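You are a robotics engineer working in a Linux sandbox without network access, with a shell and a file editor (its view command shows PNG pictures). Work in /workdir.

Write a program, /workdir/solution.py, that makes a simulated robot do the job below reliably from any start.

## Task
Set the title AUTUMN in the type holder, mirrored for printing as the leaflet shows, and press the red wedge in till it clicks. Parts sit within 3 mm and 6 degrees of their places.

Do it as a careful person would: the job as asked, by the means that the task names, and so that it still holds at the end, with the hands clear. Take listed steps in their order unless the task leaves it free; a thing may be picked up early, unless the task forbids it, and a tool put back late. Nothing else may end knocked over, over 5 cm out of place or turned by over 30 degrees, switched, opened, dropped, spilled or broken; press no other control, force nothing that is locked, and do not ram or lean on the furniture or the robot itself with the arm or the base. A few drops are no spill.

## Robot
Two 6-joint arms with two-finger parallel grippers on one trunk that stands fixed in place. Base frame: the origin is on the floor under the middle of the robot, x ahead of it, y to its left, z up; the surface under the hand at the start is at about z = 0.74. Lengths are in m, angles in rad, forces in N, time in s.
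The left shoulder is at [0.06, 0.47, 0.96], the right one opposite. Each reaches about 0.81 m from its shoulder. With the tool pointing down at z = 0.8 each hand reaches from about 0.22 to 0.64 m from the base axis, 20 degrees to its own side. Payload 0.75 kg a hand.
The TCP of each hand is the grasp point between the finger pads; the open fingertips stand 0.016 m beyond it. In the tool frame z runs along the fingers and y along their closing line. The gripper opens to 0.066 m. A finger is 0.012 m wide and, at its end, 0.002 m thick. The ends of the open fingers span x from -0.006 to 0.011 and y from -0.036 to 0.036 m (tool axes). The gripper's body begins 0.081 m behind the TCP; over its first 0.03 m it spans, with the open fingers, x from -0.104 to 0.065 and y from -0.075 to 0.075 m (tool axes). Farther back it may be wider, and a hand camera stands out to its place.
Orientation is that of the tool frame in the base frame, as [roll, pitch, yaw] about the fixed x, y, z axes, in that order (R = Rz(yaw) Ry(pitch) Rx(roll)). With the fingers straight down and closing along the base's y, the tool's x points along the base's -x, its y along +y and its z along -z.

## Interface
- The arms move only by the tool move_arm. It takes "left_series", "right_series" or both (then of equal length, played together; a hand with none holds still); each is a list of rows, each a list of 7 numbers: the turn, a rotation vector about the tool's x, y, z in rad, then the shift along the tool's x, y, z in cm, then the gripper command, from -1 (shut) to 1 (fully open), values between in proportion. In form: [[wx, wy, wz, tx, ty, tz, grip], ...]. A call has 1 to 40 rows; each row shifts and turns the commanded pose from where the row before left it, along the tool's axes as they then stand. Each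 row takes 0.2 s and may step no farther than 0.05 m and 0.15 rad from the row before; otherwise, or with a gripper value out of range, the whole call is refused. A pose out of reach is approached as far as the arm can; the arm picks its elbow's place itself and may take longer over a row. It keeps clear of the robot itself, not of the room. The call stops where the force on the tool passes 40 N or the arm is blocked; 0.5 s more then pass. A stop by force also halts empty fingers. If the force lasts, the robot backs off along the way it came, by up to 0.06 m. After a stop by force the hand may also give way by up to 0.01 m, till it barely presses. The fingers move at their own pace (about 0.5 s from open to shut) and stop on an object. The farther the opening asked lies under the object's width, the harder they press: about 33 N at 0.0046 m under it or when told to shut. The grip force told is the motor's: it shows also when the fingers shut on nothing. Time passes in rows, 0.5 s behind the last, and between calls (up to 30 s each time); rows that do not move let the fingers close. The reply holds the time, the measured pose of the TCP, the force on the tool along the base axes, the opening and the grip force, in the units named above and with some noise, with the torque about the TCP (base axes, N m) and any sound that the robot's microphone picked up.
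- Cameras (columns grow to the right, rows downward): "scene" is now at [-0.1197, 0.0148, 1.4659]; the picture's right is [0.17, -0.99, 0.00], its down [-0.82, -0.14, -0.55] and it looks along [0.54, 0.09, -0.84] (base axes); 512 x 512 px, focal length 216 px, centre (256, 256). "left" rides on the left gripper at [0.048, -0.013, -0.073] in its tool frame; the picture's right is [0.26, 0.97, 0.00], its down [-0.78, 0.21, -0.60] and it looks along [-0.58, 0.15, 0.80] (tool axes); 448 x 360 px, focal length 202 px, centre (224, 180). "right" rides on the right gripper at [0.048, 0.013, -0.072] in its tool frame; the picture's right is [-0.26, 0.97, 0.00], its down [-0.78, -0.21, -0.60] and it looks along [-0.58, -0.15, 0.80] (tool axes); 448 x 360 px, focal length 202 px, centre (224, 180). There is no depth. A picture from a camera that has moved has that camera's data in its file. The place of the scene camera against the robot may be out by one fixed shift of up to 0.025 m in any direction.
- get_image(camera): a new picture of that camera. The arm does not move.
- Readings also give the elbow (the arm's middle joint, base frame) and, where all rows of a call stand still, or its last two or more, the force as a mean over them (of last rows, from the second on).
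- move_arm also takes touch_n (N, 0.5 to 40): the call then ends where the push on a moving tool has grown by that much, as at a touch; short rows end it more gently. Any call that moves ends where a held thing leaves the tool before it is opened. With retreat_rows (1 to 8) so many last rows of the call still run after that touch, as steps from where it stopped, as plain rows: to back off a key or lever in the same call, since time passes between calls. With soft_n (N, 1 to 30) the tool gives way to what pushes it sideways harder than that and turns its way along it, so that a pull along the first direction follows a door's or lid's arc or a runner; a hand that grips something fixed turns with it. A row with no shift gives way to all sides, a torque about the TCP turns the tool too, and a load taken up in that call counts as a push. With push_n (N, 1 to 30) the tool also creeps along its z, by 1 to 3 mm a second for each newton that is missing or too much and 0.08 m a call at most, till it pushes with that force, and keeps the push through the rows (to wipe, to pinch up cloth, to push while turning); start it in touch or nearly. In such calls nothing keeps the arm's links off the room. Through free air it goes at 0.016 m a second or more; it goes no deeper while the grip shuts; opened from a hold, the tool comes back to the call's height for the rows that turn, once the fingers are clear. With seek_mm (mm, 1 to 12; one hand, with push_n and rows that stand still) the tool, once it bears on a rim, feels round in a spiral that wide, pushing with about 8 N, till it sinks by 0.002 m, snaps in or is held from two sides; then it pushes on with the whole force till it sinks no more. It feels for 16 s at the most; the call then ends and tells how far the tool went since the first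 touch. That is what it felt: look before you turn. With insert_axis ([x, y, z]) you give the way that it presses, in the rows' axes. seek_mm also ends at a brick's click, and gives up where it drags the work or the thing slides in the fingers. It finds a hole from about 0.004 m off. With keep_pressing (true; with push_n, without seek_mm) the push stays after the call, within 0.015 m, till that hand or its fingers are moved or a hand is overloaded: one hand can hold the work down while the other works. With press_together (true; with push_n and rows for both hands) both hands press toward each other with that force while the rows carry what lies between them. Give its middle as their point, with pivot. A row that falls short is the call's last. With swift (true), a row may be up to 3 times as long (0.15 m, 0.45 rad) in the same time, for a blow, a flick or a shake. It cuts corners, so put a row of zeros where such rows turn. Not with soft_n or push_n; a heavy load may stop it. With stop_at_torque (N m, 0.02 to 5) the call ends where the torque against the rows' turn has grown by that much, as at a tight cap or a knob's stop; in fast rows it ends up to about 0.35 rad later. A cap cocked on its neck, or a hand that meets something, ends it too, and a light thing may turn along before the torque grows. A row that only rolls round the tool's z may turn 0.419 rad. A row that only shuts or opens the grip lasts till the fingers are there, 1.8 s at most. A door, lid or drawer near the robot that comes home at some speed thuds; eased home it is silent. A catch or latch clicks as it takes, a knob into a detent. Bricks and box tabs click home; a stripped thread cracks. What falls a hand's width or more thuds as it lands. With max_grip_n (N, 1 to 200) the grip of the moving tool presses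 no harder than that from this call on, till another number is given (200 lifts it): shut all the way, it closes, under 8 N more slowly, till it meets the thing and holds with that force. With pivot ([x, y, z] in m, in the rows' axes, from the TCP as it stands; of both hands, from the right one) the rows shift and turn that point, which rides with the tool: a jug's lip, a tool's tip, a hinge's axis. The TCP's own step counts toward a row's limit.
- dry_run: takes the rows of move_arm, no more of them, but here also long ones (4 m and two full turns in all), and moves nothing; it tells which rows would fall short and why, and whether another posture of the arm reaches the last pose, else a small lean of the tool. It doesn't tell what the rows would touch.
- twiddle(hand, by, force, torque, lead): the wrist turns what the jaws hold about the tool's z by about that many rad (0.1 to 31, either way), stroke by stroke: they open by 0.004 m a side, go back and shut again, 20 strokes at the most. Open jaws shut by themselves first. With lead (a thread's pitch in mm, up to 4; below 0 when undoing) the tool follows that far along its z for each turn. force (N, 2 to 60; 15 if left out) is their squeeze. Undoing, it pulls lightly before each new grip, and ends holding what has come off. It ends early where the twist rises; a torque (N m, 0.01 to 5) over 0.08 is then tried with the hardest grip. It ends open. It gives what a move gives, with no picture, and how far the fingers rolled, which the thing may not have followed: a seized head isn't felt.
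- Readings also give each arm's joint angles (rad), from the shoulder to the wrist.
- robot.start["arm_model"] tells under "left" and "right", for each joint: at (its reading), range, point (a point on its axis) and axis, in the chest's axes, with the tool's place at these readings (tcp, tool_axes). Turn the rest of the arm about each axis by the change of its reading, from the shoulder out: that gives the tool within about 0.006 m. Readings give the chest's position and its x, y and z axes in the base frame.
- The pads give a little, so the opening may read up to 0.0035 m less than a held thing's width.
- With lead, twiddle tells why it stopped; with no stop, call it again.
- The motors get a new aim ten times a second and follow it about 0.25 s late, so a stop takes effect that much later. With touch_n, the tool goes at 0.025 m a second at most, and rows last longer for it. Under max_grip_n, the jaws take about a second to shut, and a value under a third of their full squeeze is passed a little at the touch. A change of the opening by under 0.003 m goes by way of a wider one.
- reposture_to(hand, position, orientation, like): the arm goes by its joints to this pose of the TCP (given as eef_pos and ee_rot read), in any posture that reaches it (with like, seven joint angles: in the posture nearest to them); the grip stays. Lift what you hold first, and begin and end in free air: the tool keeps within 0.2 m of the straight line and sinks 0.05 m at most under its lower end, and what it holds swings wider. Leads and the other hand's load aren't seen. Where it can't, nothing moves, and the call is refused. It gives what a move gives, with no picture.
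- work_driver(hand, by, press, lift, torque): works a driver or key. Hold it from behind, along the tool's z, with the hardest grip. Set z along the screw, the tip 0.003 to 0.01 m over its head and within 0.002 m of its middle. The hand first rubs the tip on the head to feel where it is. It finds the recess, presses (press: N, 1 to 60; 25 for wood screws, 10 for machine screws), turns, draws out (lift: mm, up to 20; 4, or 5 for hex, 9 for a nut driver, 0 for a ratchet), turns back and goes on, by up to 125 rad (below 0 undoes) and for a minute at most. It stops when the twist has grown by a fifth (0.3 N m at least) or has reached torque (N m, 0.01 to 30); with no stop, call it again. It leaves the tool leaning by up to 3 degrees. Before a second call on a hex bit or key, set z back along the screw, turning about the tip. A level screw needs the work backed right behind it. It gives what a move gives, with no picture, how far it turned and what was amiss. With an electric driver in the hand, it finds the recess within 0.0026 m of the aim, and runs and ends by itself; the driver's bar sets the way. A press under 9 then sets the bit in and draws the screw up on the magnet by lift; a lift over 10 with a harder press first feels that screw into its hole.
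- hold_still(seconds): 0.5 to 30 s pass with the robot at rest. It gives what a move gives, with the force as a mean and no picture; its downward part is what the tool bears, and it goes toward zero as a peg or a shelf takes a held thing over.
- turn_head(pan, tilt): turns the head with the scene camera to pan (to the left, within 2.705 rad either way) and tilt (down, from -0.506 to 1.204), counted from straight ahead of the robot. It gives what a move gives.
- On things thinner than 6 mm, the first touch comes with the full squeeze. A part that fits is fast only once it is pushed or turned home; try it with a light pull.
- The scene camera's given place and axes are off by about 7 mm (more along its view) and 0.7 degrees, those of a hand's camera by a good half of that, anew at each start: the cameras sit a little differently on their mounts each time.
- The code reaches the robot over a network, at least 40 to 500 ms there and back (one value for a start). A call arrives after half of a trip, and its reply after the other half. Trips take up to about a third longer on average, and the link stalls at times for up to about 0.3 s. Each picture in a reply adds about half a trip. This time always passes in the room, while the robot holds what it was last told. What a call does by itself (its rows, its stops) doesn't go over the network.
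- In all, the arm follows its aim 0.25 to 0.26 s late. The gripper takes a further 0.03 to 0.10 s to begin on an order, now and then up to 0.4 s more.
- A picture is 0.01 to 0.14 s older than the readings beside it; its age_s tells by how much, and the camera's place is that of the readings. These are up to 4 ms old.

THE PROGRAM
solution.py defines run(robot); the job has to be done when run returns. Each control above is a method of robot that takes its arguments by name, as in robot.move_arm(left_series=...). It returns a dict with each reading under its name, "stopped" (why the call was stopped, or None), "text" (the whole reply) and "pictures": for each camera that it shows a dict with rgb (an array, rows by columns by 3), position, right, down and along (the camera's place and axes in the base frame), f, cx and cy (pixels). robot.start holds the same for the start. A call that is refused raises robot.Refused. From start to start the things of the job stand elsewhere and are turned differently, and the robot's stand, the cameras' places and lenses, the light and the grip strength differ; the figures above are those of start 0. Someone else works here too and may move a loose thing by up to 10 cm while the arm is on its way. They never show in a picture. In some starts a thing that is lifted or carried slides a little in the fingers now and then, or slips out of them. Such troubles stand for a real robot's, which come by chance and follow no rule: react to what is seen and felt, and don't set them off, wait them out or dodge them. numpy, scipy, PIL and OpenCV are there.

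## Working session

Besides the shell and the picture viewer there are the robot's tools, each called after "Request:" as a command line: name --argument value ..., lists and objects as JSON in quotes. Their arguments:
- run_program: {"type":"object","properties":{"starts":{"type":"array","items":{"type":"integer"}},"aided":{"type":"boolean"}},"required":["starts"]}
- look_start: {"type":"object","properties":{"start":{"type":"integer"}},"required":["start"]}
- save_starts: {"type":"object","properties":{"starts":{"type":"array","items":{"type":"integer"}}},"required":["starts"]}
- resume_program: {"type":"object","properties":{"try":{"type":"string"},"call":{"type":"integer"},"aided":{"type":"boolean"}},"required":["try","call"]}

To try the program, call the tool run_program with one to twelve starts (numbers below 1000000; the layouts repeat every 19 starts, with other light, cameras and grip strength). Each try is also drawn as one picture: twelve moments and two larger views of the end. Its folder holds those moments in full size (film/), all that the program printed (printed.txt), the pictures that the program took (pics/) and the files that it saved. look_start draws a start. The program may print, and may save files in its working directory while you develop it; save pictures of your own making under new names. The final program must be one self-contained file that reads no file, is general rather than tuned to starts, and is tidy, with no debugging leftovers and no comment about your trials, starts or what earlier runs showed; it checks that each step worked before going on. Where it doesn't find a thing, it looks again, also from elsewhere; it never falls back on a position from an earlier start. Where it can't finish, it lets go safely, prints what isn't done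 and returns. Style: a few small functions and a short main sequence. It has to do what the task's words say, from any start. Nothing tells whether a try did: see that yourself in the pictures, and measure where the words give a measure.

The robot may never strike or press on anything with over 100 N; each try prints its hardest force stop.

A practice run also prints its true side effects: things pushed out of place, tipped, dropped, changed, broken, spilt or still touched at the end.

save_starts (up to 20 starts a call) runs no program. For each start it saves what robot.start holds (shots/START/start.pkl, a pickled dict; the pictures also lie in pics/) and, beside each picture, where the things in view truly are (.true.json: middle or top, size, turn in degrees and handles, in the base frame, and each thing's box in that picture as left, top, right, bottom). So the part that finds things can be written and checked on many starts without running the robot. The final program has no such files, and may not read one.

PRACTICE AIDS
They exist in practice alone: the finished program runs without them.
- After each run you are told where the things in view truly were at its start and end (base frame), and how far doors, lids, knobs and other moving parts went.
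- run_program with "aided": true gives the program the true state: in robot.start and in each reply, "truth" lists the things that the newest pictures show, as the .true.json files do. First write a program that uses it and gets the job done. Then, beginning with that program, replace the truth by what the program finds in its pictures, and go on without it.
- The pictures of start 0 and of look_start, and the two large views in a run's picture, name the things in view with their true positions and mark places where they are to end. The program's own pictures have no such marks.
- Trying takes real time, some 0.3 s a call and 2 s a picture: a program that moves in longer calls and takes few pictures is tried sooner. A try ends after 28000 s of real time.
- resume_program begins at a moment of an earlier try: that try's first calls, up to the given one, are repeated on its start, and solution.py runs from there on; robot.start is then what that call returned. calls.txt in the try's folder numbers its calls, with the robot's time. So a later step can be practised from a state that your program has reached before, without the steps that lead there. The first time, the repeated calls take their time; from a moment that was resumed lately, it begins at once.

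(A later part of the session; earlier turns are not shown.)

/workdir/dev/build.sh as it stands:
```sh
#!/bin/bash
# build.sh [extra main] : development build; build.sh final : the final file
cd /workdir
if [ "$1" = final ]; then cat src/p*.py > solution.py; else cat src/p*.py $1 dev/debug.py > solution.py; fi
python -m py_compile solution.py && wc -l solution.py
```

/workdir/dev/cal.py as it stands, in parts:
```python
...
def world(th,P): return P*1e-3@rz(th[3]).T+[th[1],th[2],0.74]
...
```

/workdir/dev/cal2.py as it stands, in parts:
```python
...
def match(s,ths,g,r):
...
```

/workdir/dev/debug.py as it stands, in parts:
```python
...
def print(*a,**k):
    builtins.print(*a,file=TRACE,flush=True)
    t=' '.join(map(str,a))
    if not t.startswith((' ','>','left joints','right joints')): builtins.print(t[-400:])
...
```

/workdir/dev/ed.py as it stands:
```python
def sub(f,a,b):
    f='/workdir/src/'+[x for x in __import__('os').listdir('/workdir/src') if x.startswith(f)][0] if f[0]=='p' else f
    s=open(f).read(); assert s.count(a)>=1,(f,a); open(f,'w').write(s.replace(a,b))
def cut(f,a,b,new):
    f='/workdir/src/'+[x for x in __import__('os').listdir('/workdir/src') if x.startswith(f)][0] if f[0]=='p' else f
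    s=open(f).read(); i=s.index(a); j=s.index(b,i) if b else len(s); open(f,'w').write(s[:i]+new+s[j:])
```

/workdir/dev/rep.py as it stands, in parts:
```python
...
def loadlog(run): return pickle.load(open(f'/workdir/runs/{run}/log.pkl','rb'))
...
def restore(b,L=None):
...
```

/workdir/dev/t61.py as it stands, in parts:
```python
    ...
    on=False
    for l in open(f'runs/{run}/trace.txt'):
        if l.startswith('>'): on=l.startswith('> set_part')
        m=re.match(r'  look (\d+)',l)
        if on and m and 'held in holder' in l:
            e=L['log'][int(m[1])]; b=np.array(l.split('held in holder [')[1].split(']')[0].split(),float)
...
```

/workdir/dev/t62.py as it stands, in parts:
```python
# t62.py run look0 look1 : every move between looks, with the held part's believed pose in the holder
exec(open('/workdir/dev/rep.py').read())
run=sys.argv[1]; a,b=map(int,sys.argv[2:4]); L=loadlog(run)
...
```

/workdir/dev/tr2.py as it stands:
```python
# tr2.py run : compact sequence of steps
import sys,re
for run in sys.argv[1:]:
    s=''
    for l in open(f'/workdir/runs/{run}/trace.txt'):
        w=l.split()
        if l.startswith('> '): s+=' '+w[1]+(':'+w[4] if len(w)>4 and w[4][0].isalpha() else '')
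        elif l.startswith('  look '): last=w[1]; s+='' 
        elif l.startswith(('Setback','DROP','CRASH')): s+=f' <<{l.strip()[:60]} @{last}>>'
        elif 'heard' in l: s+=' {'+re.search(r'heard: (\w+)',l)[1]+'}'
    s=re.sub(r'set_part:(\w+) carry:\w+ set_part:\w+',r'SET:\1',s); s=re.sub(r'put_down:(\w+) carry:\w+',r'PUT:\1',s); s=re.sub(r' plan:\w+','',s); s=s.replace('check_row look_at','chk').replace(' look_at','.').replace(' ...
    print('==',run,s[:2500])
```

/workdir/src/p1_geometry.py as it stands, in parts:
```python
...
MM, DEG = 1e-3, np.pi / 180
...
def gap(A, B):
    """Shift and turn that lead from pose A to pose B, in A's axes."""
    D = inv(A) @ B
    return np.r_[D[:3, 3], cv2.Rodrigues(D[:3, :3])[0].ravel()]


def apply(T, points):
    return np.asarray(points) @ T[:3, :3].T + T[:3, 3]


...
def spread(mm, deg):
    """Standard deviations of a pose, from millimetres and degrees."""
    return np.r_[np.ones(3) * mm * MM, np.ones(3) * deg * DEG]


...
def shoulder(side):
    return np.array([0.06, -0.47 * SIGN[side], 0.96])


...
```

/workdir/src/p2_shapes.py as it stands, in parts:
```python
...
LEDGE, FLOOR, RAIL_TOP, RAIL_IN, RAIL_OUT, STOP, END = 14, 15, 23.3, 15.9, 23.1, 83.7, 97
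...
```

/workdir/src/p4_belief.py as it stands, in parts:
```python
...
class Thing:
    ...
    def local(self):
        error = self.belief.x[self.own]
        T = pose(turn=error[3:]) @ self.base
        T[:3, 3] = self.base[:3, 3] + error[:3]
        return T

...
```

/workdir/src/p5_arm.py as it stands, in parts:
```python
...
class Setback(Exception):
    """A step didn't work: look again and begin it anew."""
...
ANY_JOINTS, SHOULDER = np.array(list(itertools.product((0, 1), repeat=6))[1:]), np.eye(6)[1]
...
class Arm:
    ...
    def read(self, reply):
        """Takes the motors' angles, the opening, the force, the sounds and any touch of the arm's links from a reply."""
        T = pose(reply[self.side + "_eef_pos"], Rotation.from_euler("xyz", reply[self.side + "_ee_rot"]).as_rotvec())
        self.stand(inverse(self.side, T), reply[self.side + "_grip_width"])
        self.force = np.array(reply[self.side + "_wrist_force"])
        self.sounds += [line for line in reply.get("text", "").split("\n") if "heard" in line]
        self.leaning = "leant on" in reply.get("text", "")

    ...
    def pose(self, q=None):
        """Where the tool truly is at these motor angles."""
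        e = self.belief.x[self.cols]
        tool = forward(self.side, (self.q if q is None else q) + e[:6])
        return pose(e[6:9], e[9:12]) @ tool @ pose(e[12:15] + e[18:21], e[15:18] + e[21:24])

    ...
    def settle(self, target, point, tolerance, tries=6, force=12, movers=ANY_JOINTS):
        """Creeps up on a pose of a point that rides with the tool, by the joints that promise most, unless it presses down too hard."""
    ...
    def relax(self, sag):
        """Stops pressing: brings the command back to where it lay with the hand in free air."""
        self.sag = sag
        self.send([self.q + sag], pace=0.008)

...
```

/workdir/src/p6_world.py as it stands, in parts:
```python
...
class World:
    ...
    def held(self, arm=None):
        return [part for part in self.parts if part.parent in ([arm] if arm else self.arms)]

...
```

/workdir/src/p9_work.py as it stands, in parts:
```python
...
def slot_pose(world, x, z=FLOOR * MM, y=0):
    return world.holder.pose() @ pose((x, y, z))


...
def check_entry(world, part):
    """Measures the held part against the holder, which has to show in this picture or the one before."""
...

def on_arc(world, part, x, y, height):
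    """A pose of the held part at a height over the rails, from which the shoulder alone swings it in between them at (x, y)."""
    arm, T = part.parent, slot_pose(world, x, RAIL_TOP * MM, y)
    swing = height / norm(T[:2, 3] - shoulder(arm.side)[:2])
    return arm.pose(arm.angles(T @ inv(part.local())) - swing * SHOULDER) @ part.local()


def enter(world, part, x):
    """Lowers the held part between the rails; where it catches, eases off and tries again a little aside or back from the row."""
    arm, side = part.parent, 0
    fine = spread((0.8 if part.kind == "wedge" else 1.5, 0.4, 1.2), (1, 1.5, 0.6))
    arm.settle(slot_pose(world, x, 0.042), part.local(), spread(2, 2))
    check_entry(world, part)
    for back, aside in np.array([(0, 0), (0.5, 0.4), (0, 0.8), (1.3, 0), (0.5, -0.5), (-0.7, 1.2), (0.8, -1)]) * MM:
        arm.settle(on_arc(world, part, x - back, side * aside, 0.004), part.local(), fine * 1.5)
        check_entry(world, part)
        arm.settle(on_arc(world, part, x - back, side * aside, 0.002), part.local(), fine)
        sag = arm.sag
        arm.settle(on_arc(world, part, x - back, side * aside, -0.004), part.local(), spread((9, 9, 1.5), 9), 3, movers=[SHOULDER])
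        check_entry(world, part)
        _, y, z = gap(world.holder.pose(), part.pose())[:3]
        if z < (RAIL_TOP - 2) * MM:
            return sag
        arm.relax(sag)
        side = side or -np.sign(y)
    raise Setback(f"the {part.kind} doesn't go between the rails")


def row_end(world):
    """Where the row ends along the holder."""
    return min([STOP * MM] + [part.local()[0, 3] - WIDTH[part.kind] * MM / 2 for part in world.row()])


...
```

View /workdir/pics/a.png

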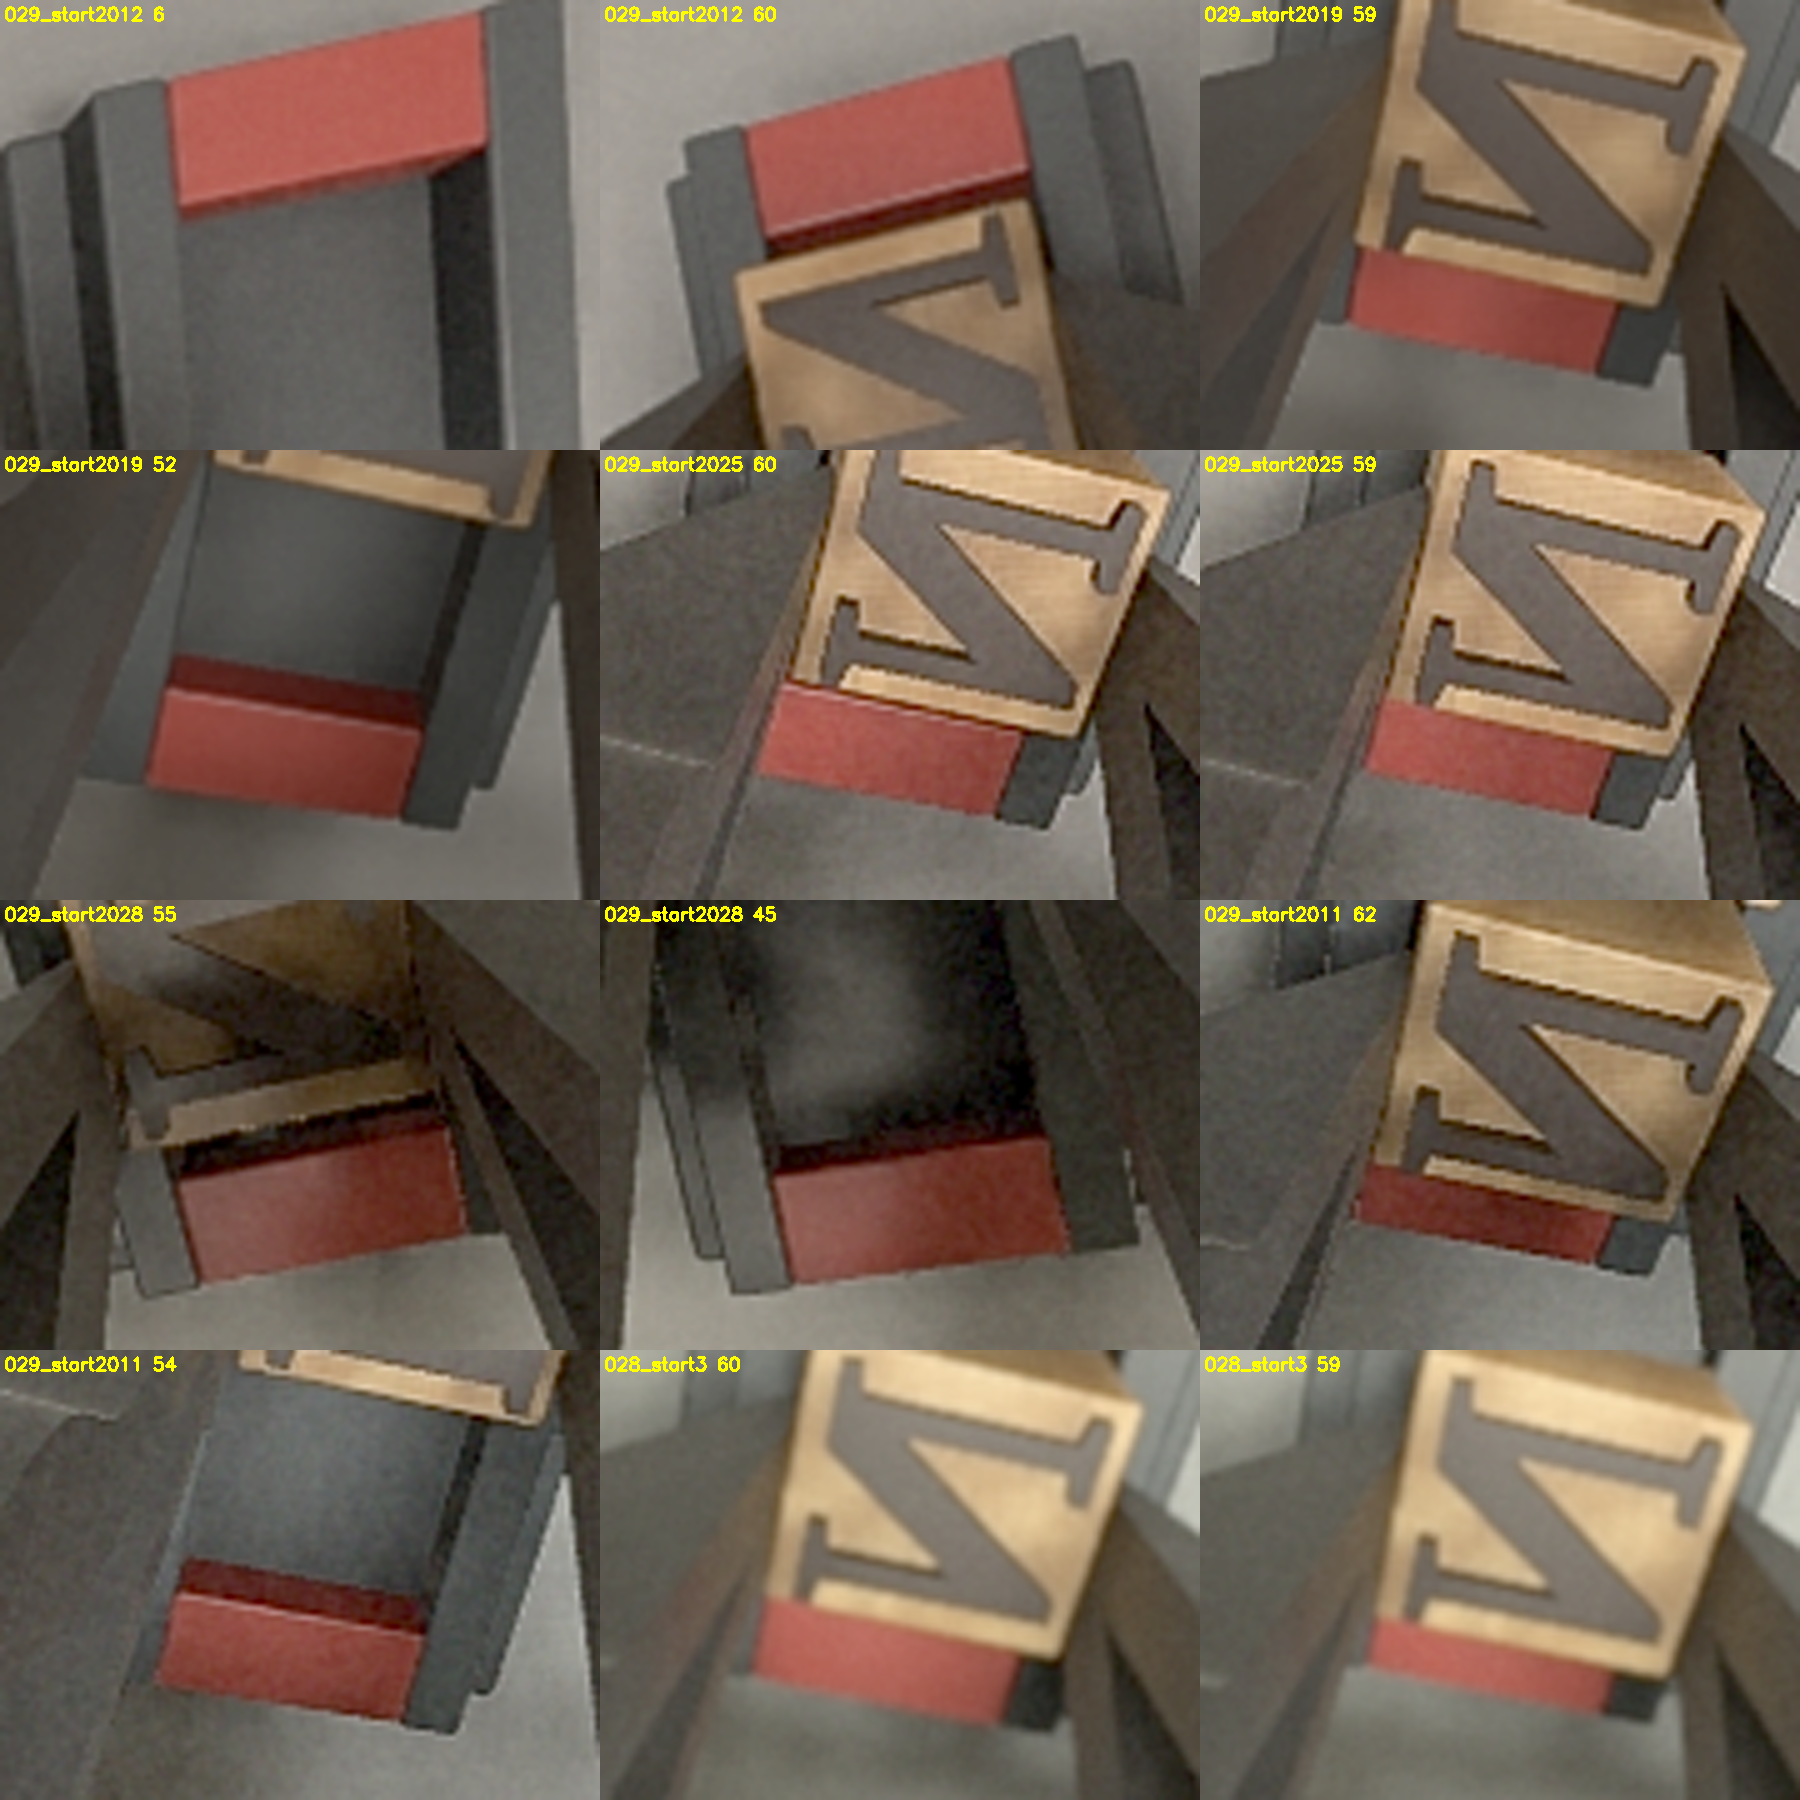

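```bash
cd /workdir && sed -n 1,40p runs/029_start2019/trace.txt | cut -c1-200; cat > dev/t63.py <<'EOF'
# entry attempts: believed place after each descent, with outward sign
exec(open('/workdir/dev/rep.py').read())
import re,glob,os
rows=[]
for d in sorted(sum([glob.glob(f'/workdir/runs/{p}_*') for p in sys.argv[1:]],[])):
    run=os.path.basename(d)
    if not os.path.exists(d+'/trace.txt'): continue
    L=loadlog(run); on=False; k=0; last=None
    for l in open(d+'/trace.txt'):
        if l.startswith('>'): on=l.startswith('> set_part'); k=0; att=0
        if on and l.startswith('    settle'): last=l
        m=re.match(r'  look (\d+)',l)
        if on and m and 'held in holder' in l:
            k+=1
            v=[float(a) for a in l.split('held in holder')[-1].split(']')[0].replace('[','').split()]
            if k>=3 and k%2==1 and v[2]<27.5:
                e=L['log'][int(m[1])]; w=restore(e['before']); p=w.held()[0]
                out=-np.sign(apply(inv(w.holder.pose()),shoulder(e['side']))[1])
                F=float(last.split('F [')[1].replace(']','').split()[2])
                rows.append((run,p.kind,att,v[0],v[1]*out,v[2],v[2]<21.3,F)); att+=1
for wedge in (False,True):
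    R=[r for r in rows if (r[1]=='wedge')==wedge and '655802' not in r[0]]
    print('wedge' if wedge else 'blocks')
    for a in range(7):
        S=[r for r in R if r[2]==a]
        if S: print(' attempt',a,len(S),'ok',sum(r[6] for r in S))
    print(' stuck y(outward+):',sorted(round(r[4],1) for r in R if not r[6]))
    print(' stuck F:',sorted(round(r[7]) for r in R if not r[6]))
    print(' ok y:',np.percentile([r[4] for r in R if r[6]],[0,10,50,90,100]).round(1))
    print([(r[0][4:],r[1][0],r[2],r[4],r[5],r[7]) for r in R if not r[6] and r[4]<0.9])
EOF
python dev/t63.py 025 028; echo; python dev/t63.py 029
```

```text
> survey call 0 
      follow ask [-415.7 -580.2  908.2    0.9 -343.5 -412.1] miss [-0.6 -4.7 -3.1  5.6 -0.6 -0.9] play [ -2 -12   4   2  -2  -2]
      follow ask [  32.    16.3  308.5   50.9 -317.3  193.8] miss [ 1.8  4.3 -4.1 -2.9 -0.1  5.7] play [ 2 12  3  2 -2  1]
      follow ask [ -65.1   52.8  -76.7 -145.  -105.5 -365.2] miss [-1.  -1.1  9.6  4.6 -1.  -0.3] play [-2 12 -3 -2 -2 -1]
      follow ask [  29.9   28.5   -7.7 -279.8 -109.9  419.1] miss [-3.7  0.8 -3.   4.9  3.3 -8.2] play [ 2 12 -4 -1 -2  2]
      follow ask [-413.  -703.7  699.7  368.7  190.  -660.5] miss [  4.6 -12.1  -3.1  -2.3  -7.3   3.8] play [ -2 -12   4   2   1  -2]
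      follow ask [ 451.7  623.1 -614.7   43.8   23.7  610.1] miss [ 4.5  4.3 12.9 -9.5 -0.1  4.8] play [ 2 12 -3  2  2  1]
      follow ask [ -67.8   52.8  -93.7 -138.4 -105.6 -364.3] miss [-2.2  5.5 -7.2  9.2  5.9 -2.3] play [-2 12 -4 -1 -1 -2]
      follow ask [  31.2   21.9    9.  -284.4 -116.7  421.1] miss [-1.1 -0.2 -5.6 -3.4 -2.8 -0.8] play [ 2 12  9 -2 -2  2]
  look 0 call 3 l 1.3s W+0.95/93 U+0.92/64 A+0.95/76 N+0.89/60 holder+0.97/96 jump [-0.0 -0.2 -0.5 0.1 0.2 -0.0]
  look 1 call 5 l 2.0s W+1.00/93 U+0.82/64 A+0.93/71 N+0.98/81 V+1.00/45 holder+0.99/105 jump [-0.3 -0.1 0.5 -0.1 0.0 0.2]
  look 2 call 7 l 1.2s A+1.00/77 V+1.00/24 wedge+0.94/22 holder+0.98/221 jump [-0.3 -0.2 -0.1 -0.0 -0.1 -0.1]
  look 3 call 10 r 3.5s W+0.98/78 U-0.86/72 N+0.98/86 V-1.00/18 wedge+1.00/35 M+0.91/98 T+0.90/68 U+0.86/72 jump [1.4 -0.1 -0.8 0.2 -0.3 0.1]
  look 4 call 12 r 1.4s W+0.96/93 U-1.00/19 N+0.96/86 V+0.90/62 wedge+1.00/35 M+0.95/98 T+0.93/72 U+0.94/72 holder-0.83/18 jump [0.2 -0.9 0.1 0.2 -0.3 -0.2]
  look 5 call 14 r 1.7s U-0.94/76 wedge+1.00/35 M+0.96/98 T+0.93/72 U+0.94/76 holder+0.84/196 jump [0.2 0.4 0.3 -0.3 0.1 -0.1]
> plan call 14  A 
> pick call 14  A left lean 40 open 46
      follow ask [-421.9 -670.6  693.9  380.4  187.8 -635.3] miss [ 0.  -8.7  0.9  3.9 -6.7 -2.8] play [ -2 -12   4   2   1  -2]
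      follow ask [  -51.9  1244.8 -1030.3   491.4   255.2   262.9] miss [ 1.4 13.8  1.6  0.4  4.9 -2.4] play [-2 12 -4  1  2  2]
  look 6 call 17 l 0.9s U+0.92/70 A+0.83/65 jump [-1.9 3.2 3.0 -0.1 -0.3 0.1]
      follow ask [ 0. -0.  0.  0.  0.  0.] miss [-0.5 -0.2  0.   1.2 -1.  -0.5] play [-1 12 -4  0  2  2]
> plan call 18  A 
> pick call 18  A left lean 0 open 46
      follow ask [  237.   -310.7   385.2  -531.6  -568.8 -2736.5] miss [-2.8 -2.8 -2.7 -3.5 -2.1  1.4] play [ 5 12  4  2 -2 -2]
  look 7 call 21 l 1.4s U+1.00/76 A+0.96/77 N+0.96/36 holder+0.85/100 jump [2.0 -2.0 1.1 -0.1 -0.0 0.2]
      follow ask [ 10.4  28.8   0.    0.  -17.   11.7] miss [ 0.2  4.9  0.   1.6  5.5 -2.8] play [ 2 12  3  0 -2  2]
    settle 1  from [-5.1 -0.5 13.3 0.5 0.3 -0.1] to [1.3 -2.1 -2.2 -0.7 -0.3 -0.1] F [-4.   3.7  1.5]
      follow ask [  0.   38.4   0.   -2.2 -45.2   3.3] miss [-0.1 -2.1  1.8  0.   3.4 -1.7] play [ 2 12  2 -2 -1  3]
    settle 1  from [1.3 -2.1 17.8 -0.7 -0.3 -0.1] to [0.6 -1.2 0.6 -0.5 -0.1 -0.1] F [-3.   1.8  3.5]
  look 8 call 24 l 0.7s U+0.93/76 A+0.90/77 N+0.91/24 holder-0.76/16 jump [0.2 0.5 0.2 0.0 -0.1 -0.0]
    settle 0  from [0.3 -0.7 0.4 -0.6 -0.1 -0.1] to [0.3 -0.7 0.4 -0.6 -0.1 -0.1] F [-3.   1.8  3.5]
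> put_down call 25  A 
> carry call 25  A [0.335 0.095 0.776]
      follow ask [ 275.1  -49.   -53.4    1.2   94.7 1345.9] miss [-3.1 -0.4 -6.5 -4.4 -0.8  8.5] play [ 1 12  3  6 -1  1]
  look 9 call 27 l 0.7s W+0.97/93 U+0.84/76 A+0.89/77 N+1.00/39 M+1.00/25 U+0.96/26 holder+1.00/40 jump [0.0 -0.3 -0.4 0.1 -0.2 -0.0]
      follow ask [ -3.4  48.6  34.8  18.9 -86.3 -23.4] miss [-0.9  2.  -2.1 -3.9  1.4  3.8] play [-1 12  3  2 -1 -1]
    settle 1  from [3.3 -1.1 31.7 0.7 -0.6 0.6] to [0.5 1.6 -0.1 0.2 -0.2 0.2] F [ 0.7 -1.7  2.9]
      follow ask [  0.   14.7   0.    7.2 -17.5  -8.2] miss [-0.3 -1.6  2.3  2.3 -4.  -6.7] play [-1 12  1  2 -2 -2]
    settle 1  from [0.5 1.6 6.9 0.2 -0.2 0.2] to [-0.0 -0.2 0.2 -0.3 -0.0 -0.3] F [ 2.2 -2.   4.9]
      follow ask [  0.1 -64.2  -7.9  -1.3  72.1   2.3] miss [ 0.2  5.1  7.9 -3.   0.4  0.4] play [  2 -12 -11  -1   2   4]
blocks
 attempt 0 114 ok 103
 attempt 1 10 ok 8
 attempt 2 2 ok 2
 stuck y(outward+): [np.float64(-0.1), np.float64(0.4), np.float64(1.1), np.float64(1.7), np.float64(1.7), np.float64(2.0), np.float64(2.1), np.float64(2.2), np.float64(2.3), np.float64(2.3), np.float64(2.3), np.float64(2.5), np.float64(2.6)]
 stuck F: [-2, 2, 5, 5, 7, 7, 8, 8, 11, 12, 12, 13, 13]
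 ok y: [-1.1 -0.5 -0.1  0.4  0.7]
[('start2022', 'A', 0, np.float64(0.4), 22.7, -1.8), ('start3', 'M', 0, np.float64(-0.1), 21.3, 1.7)]
wedge
 attempt 0 19 ok 13
 attempt 1 6 ok 5
 attempt 2 1 ok 1
 stuck y(outward+): [np.float64(-0.9), np.float64(-0.5), np.float64(0.7), np.float64(1.5), np.float64(1.9), np.float64(2.4), np.float64(2.6)]
 stuck F: [1, 3, 6, 6, 6, 11, 14]
 ok y: [-0.8 -0.7 -0.4  0.5  0.7]
[('start2028', 'w', 0, np.float64(-0.5), 23.2, 1.3), ('start2025', 'w', 0, np.float64(0.7), 21.4, 5.8), ('start380001', 'w', 0, np.float64(-0.9), 22.6, 13.6)]

blocks
 attempt 0 30 ok 26
 attempt 1 4 ok 4
 stuck y(outward+): [np.float64(0.9), np.float64(1.6), np.float64(2.3), np.float64(2.6)]
 stuck F: [9, 10, 12, 12]
 ok y: [-1.2 -1.  -0.6 -0.2  0.4]
[]
wedge
 attempt 0 6 ok 4
 attempt 1 2 ok 1
 attempt 2 1 ok 1
 stuck y(outward+): [np.float64(1.8), np.float64(2.0), np.float64(3.1)]
 stuck F: [7, 11, 12]
 ok y: [-0.8 -0.8 -0.6  0.3  0.4]
[]
```

```bash
cd /workdir && cat > /tmp/e.py <<'EOF'
exec(open('dev/ed.py').read())
cut('p9','def on_arc(','def row_end(world):','''def enter(world, part, x):
    """Lowers the held part between the rails, the last bit by the shoulder alone, so that no other joint's backlash leads it astray.
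    Where it catches, eases off and tries again a little back from the row or aside, mostly toward the shoulder."""
    arm, fine = part.parent, spread((0.8 if part.kind == "wedge" else 1.5, 0.4, 1.2), (1, 1.5, 0.6))
    inward = np.sign(gap(world.holder.pose(), pose(shoulder(arm.side)))[1])
    arm.settle(slot_pose(world, x, 0.042), part.local(), spread(2, 2))
    check_entry(world, part)
    for back, aside in np.array([(0, 0), (0.3, 0.7), (0, 1.4), (0.8, -0.8), (0, 2.1), (-0.7, 0.4), (0.8, -1.7)]) * MM:
        arm.settle(slot_pose(world, x - back, (RAIL_TOP + 4) * MM, inward * aside), part.local(), fine * 1.5)
        check_entry(world, part)
        arm.settle(slot_pose(world, x - back, (RAIL_TOP + 2) * MM, inward * aside), part.local(), fine)
        sag = arm.sag
        arm.settle(slot_pose(world, x, (RAIL_TOP - 4) * MM), part.local(), spread((20, 20, 1.5), 20), 4, movers=[SHOULDER])
        check_entry(world, part)
        if gap(world.holder.pose(), part.pose())[2] < (RAIL_TOP - 2) * MM:
            return sag
        arm.relax(sag)
    raise Setback(f"the {part.kind} doesn't go between the rails")


''')
EOF
python /tmp/e.py && dev/build.sh; python dev/tr2.py 029_start2025 | cut -c1-200 | tail -60
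```

```text
1685 solution.py
== 029_start2025  survey pick:A SET:A chk pick:U PUT:U pick:U SET:U chk pick:T PUT:T pick:T SET:T chk pick:U PUT:U pick:U SET:U chk pick:M PUT:M pick:M SET:M chk pick:N SET:N chk. pick:wedge SET:wedge
```

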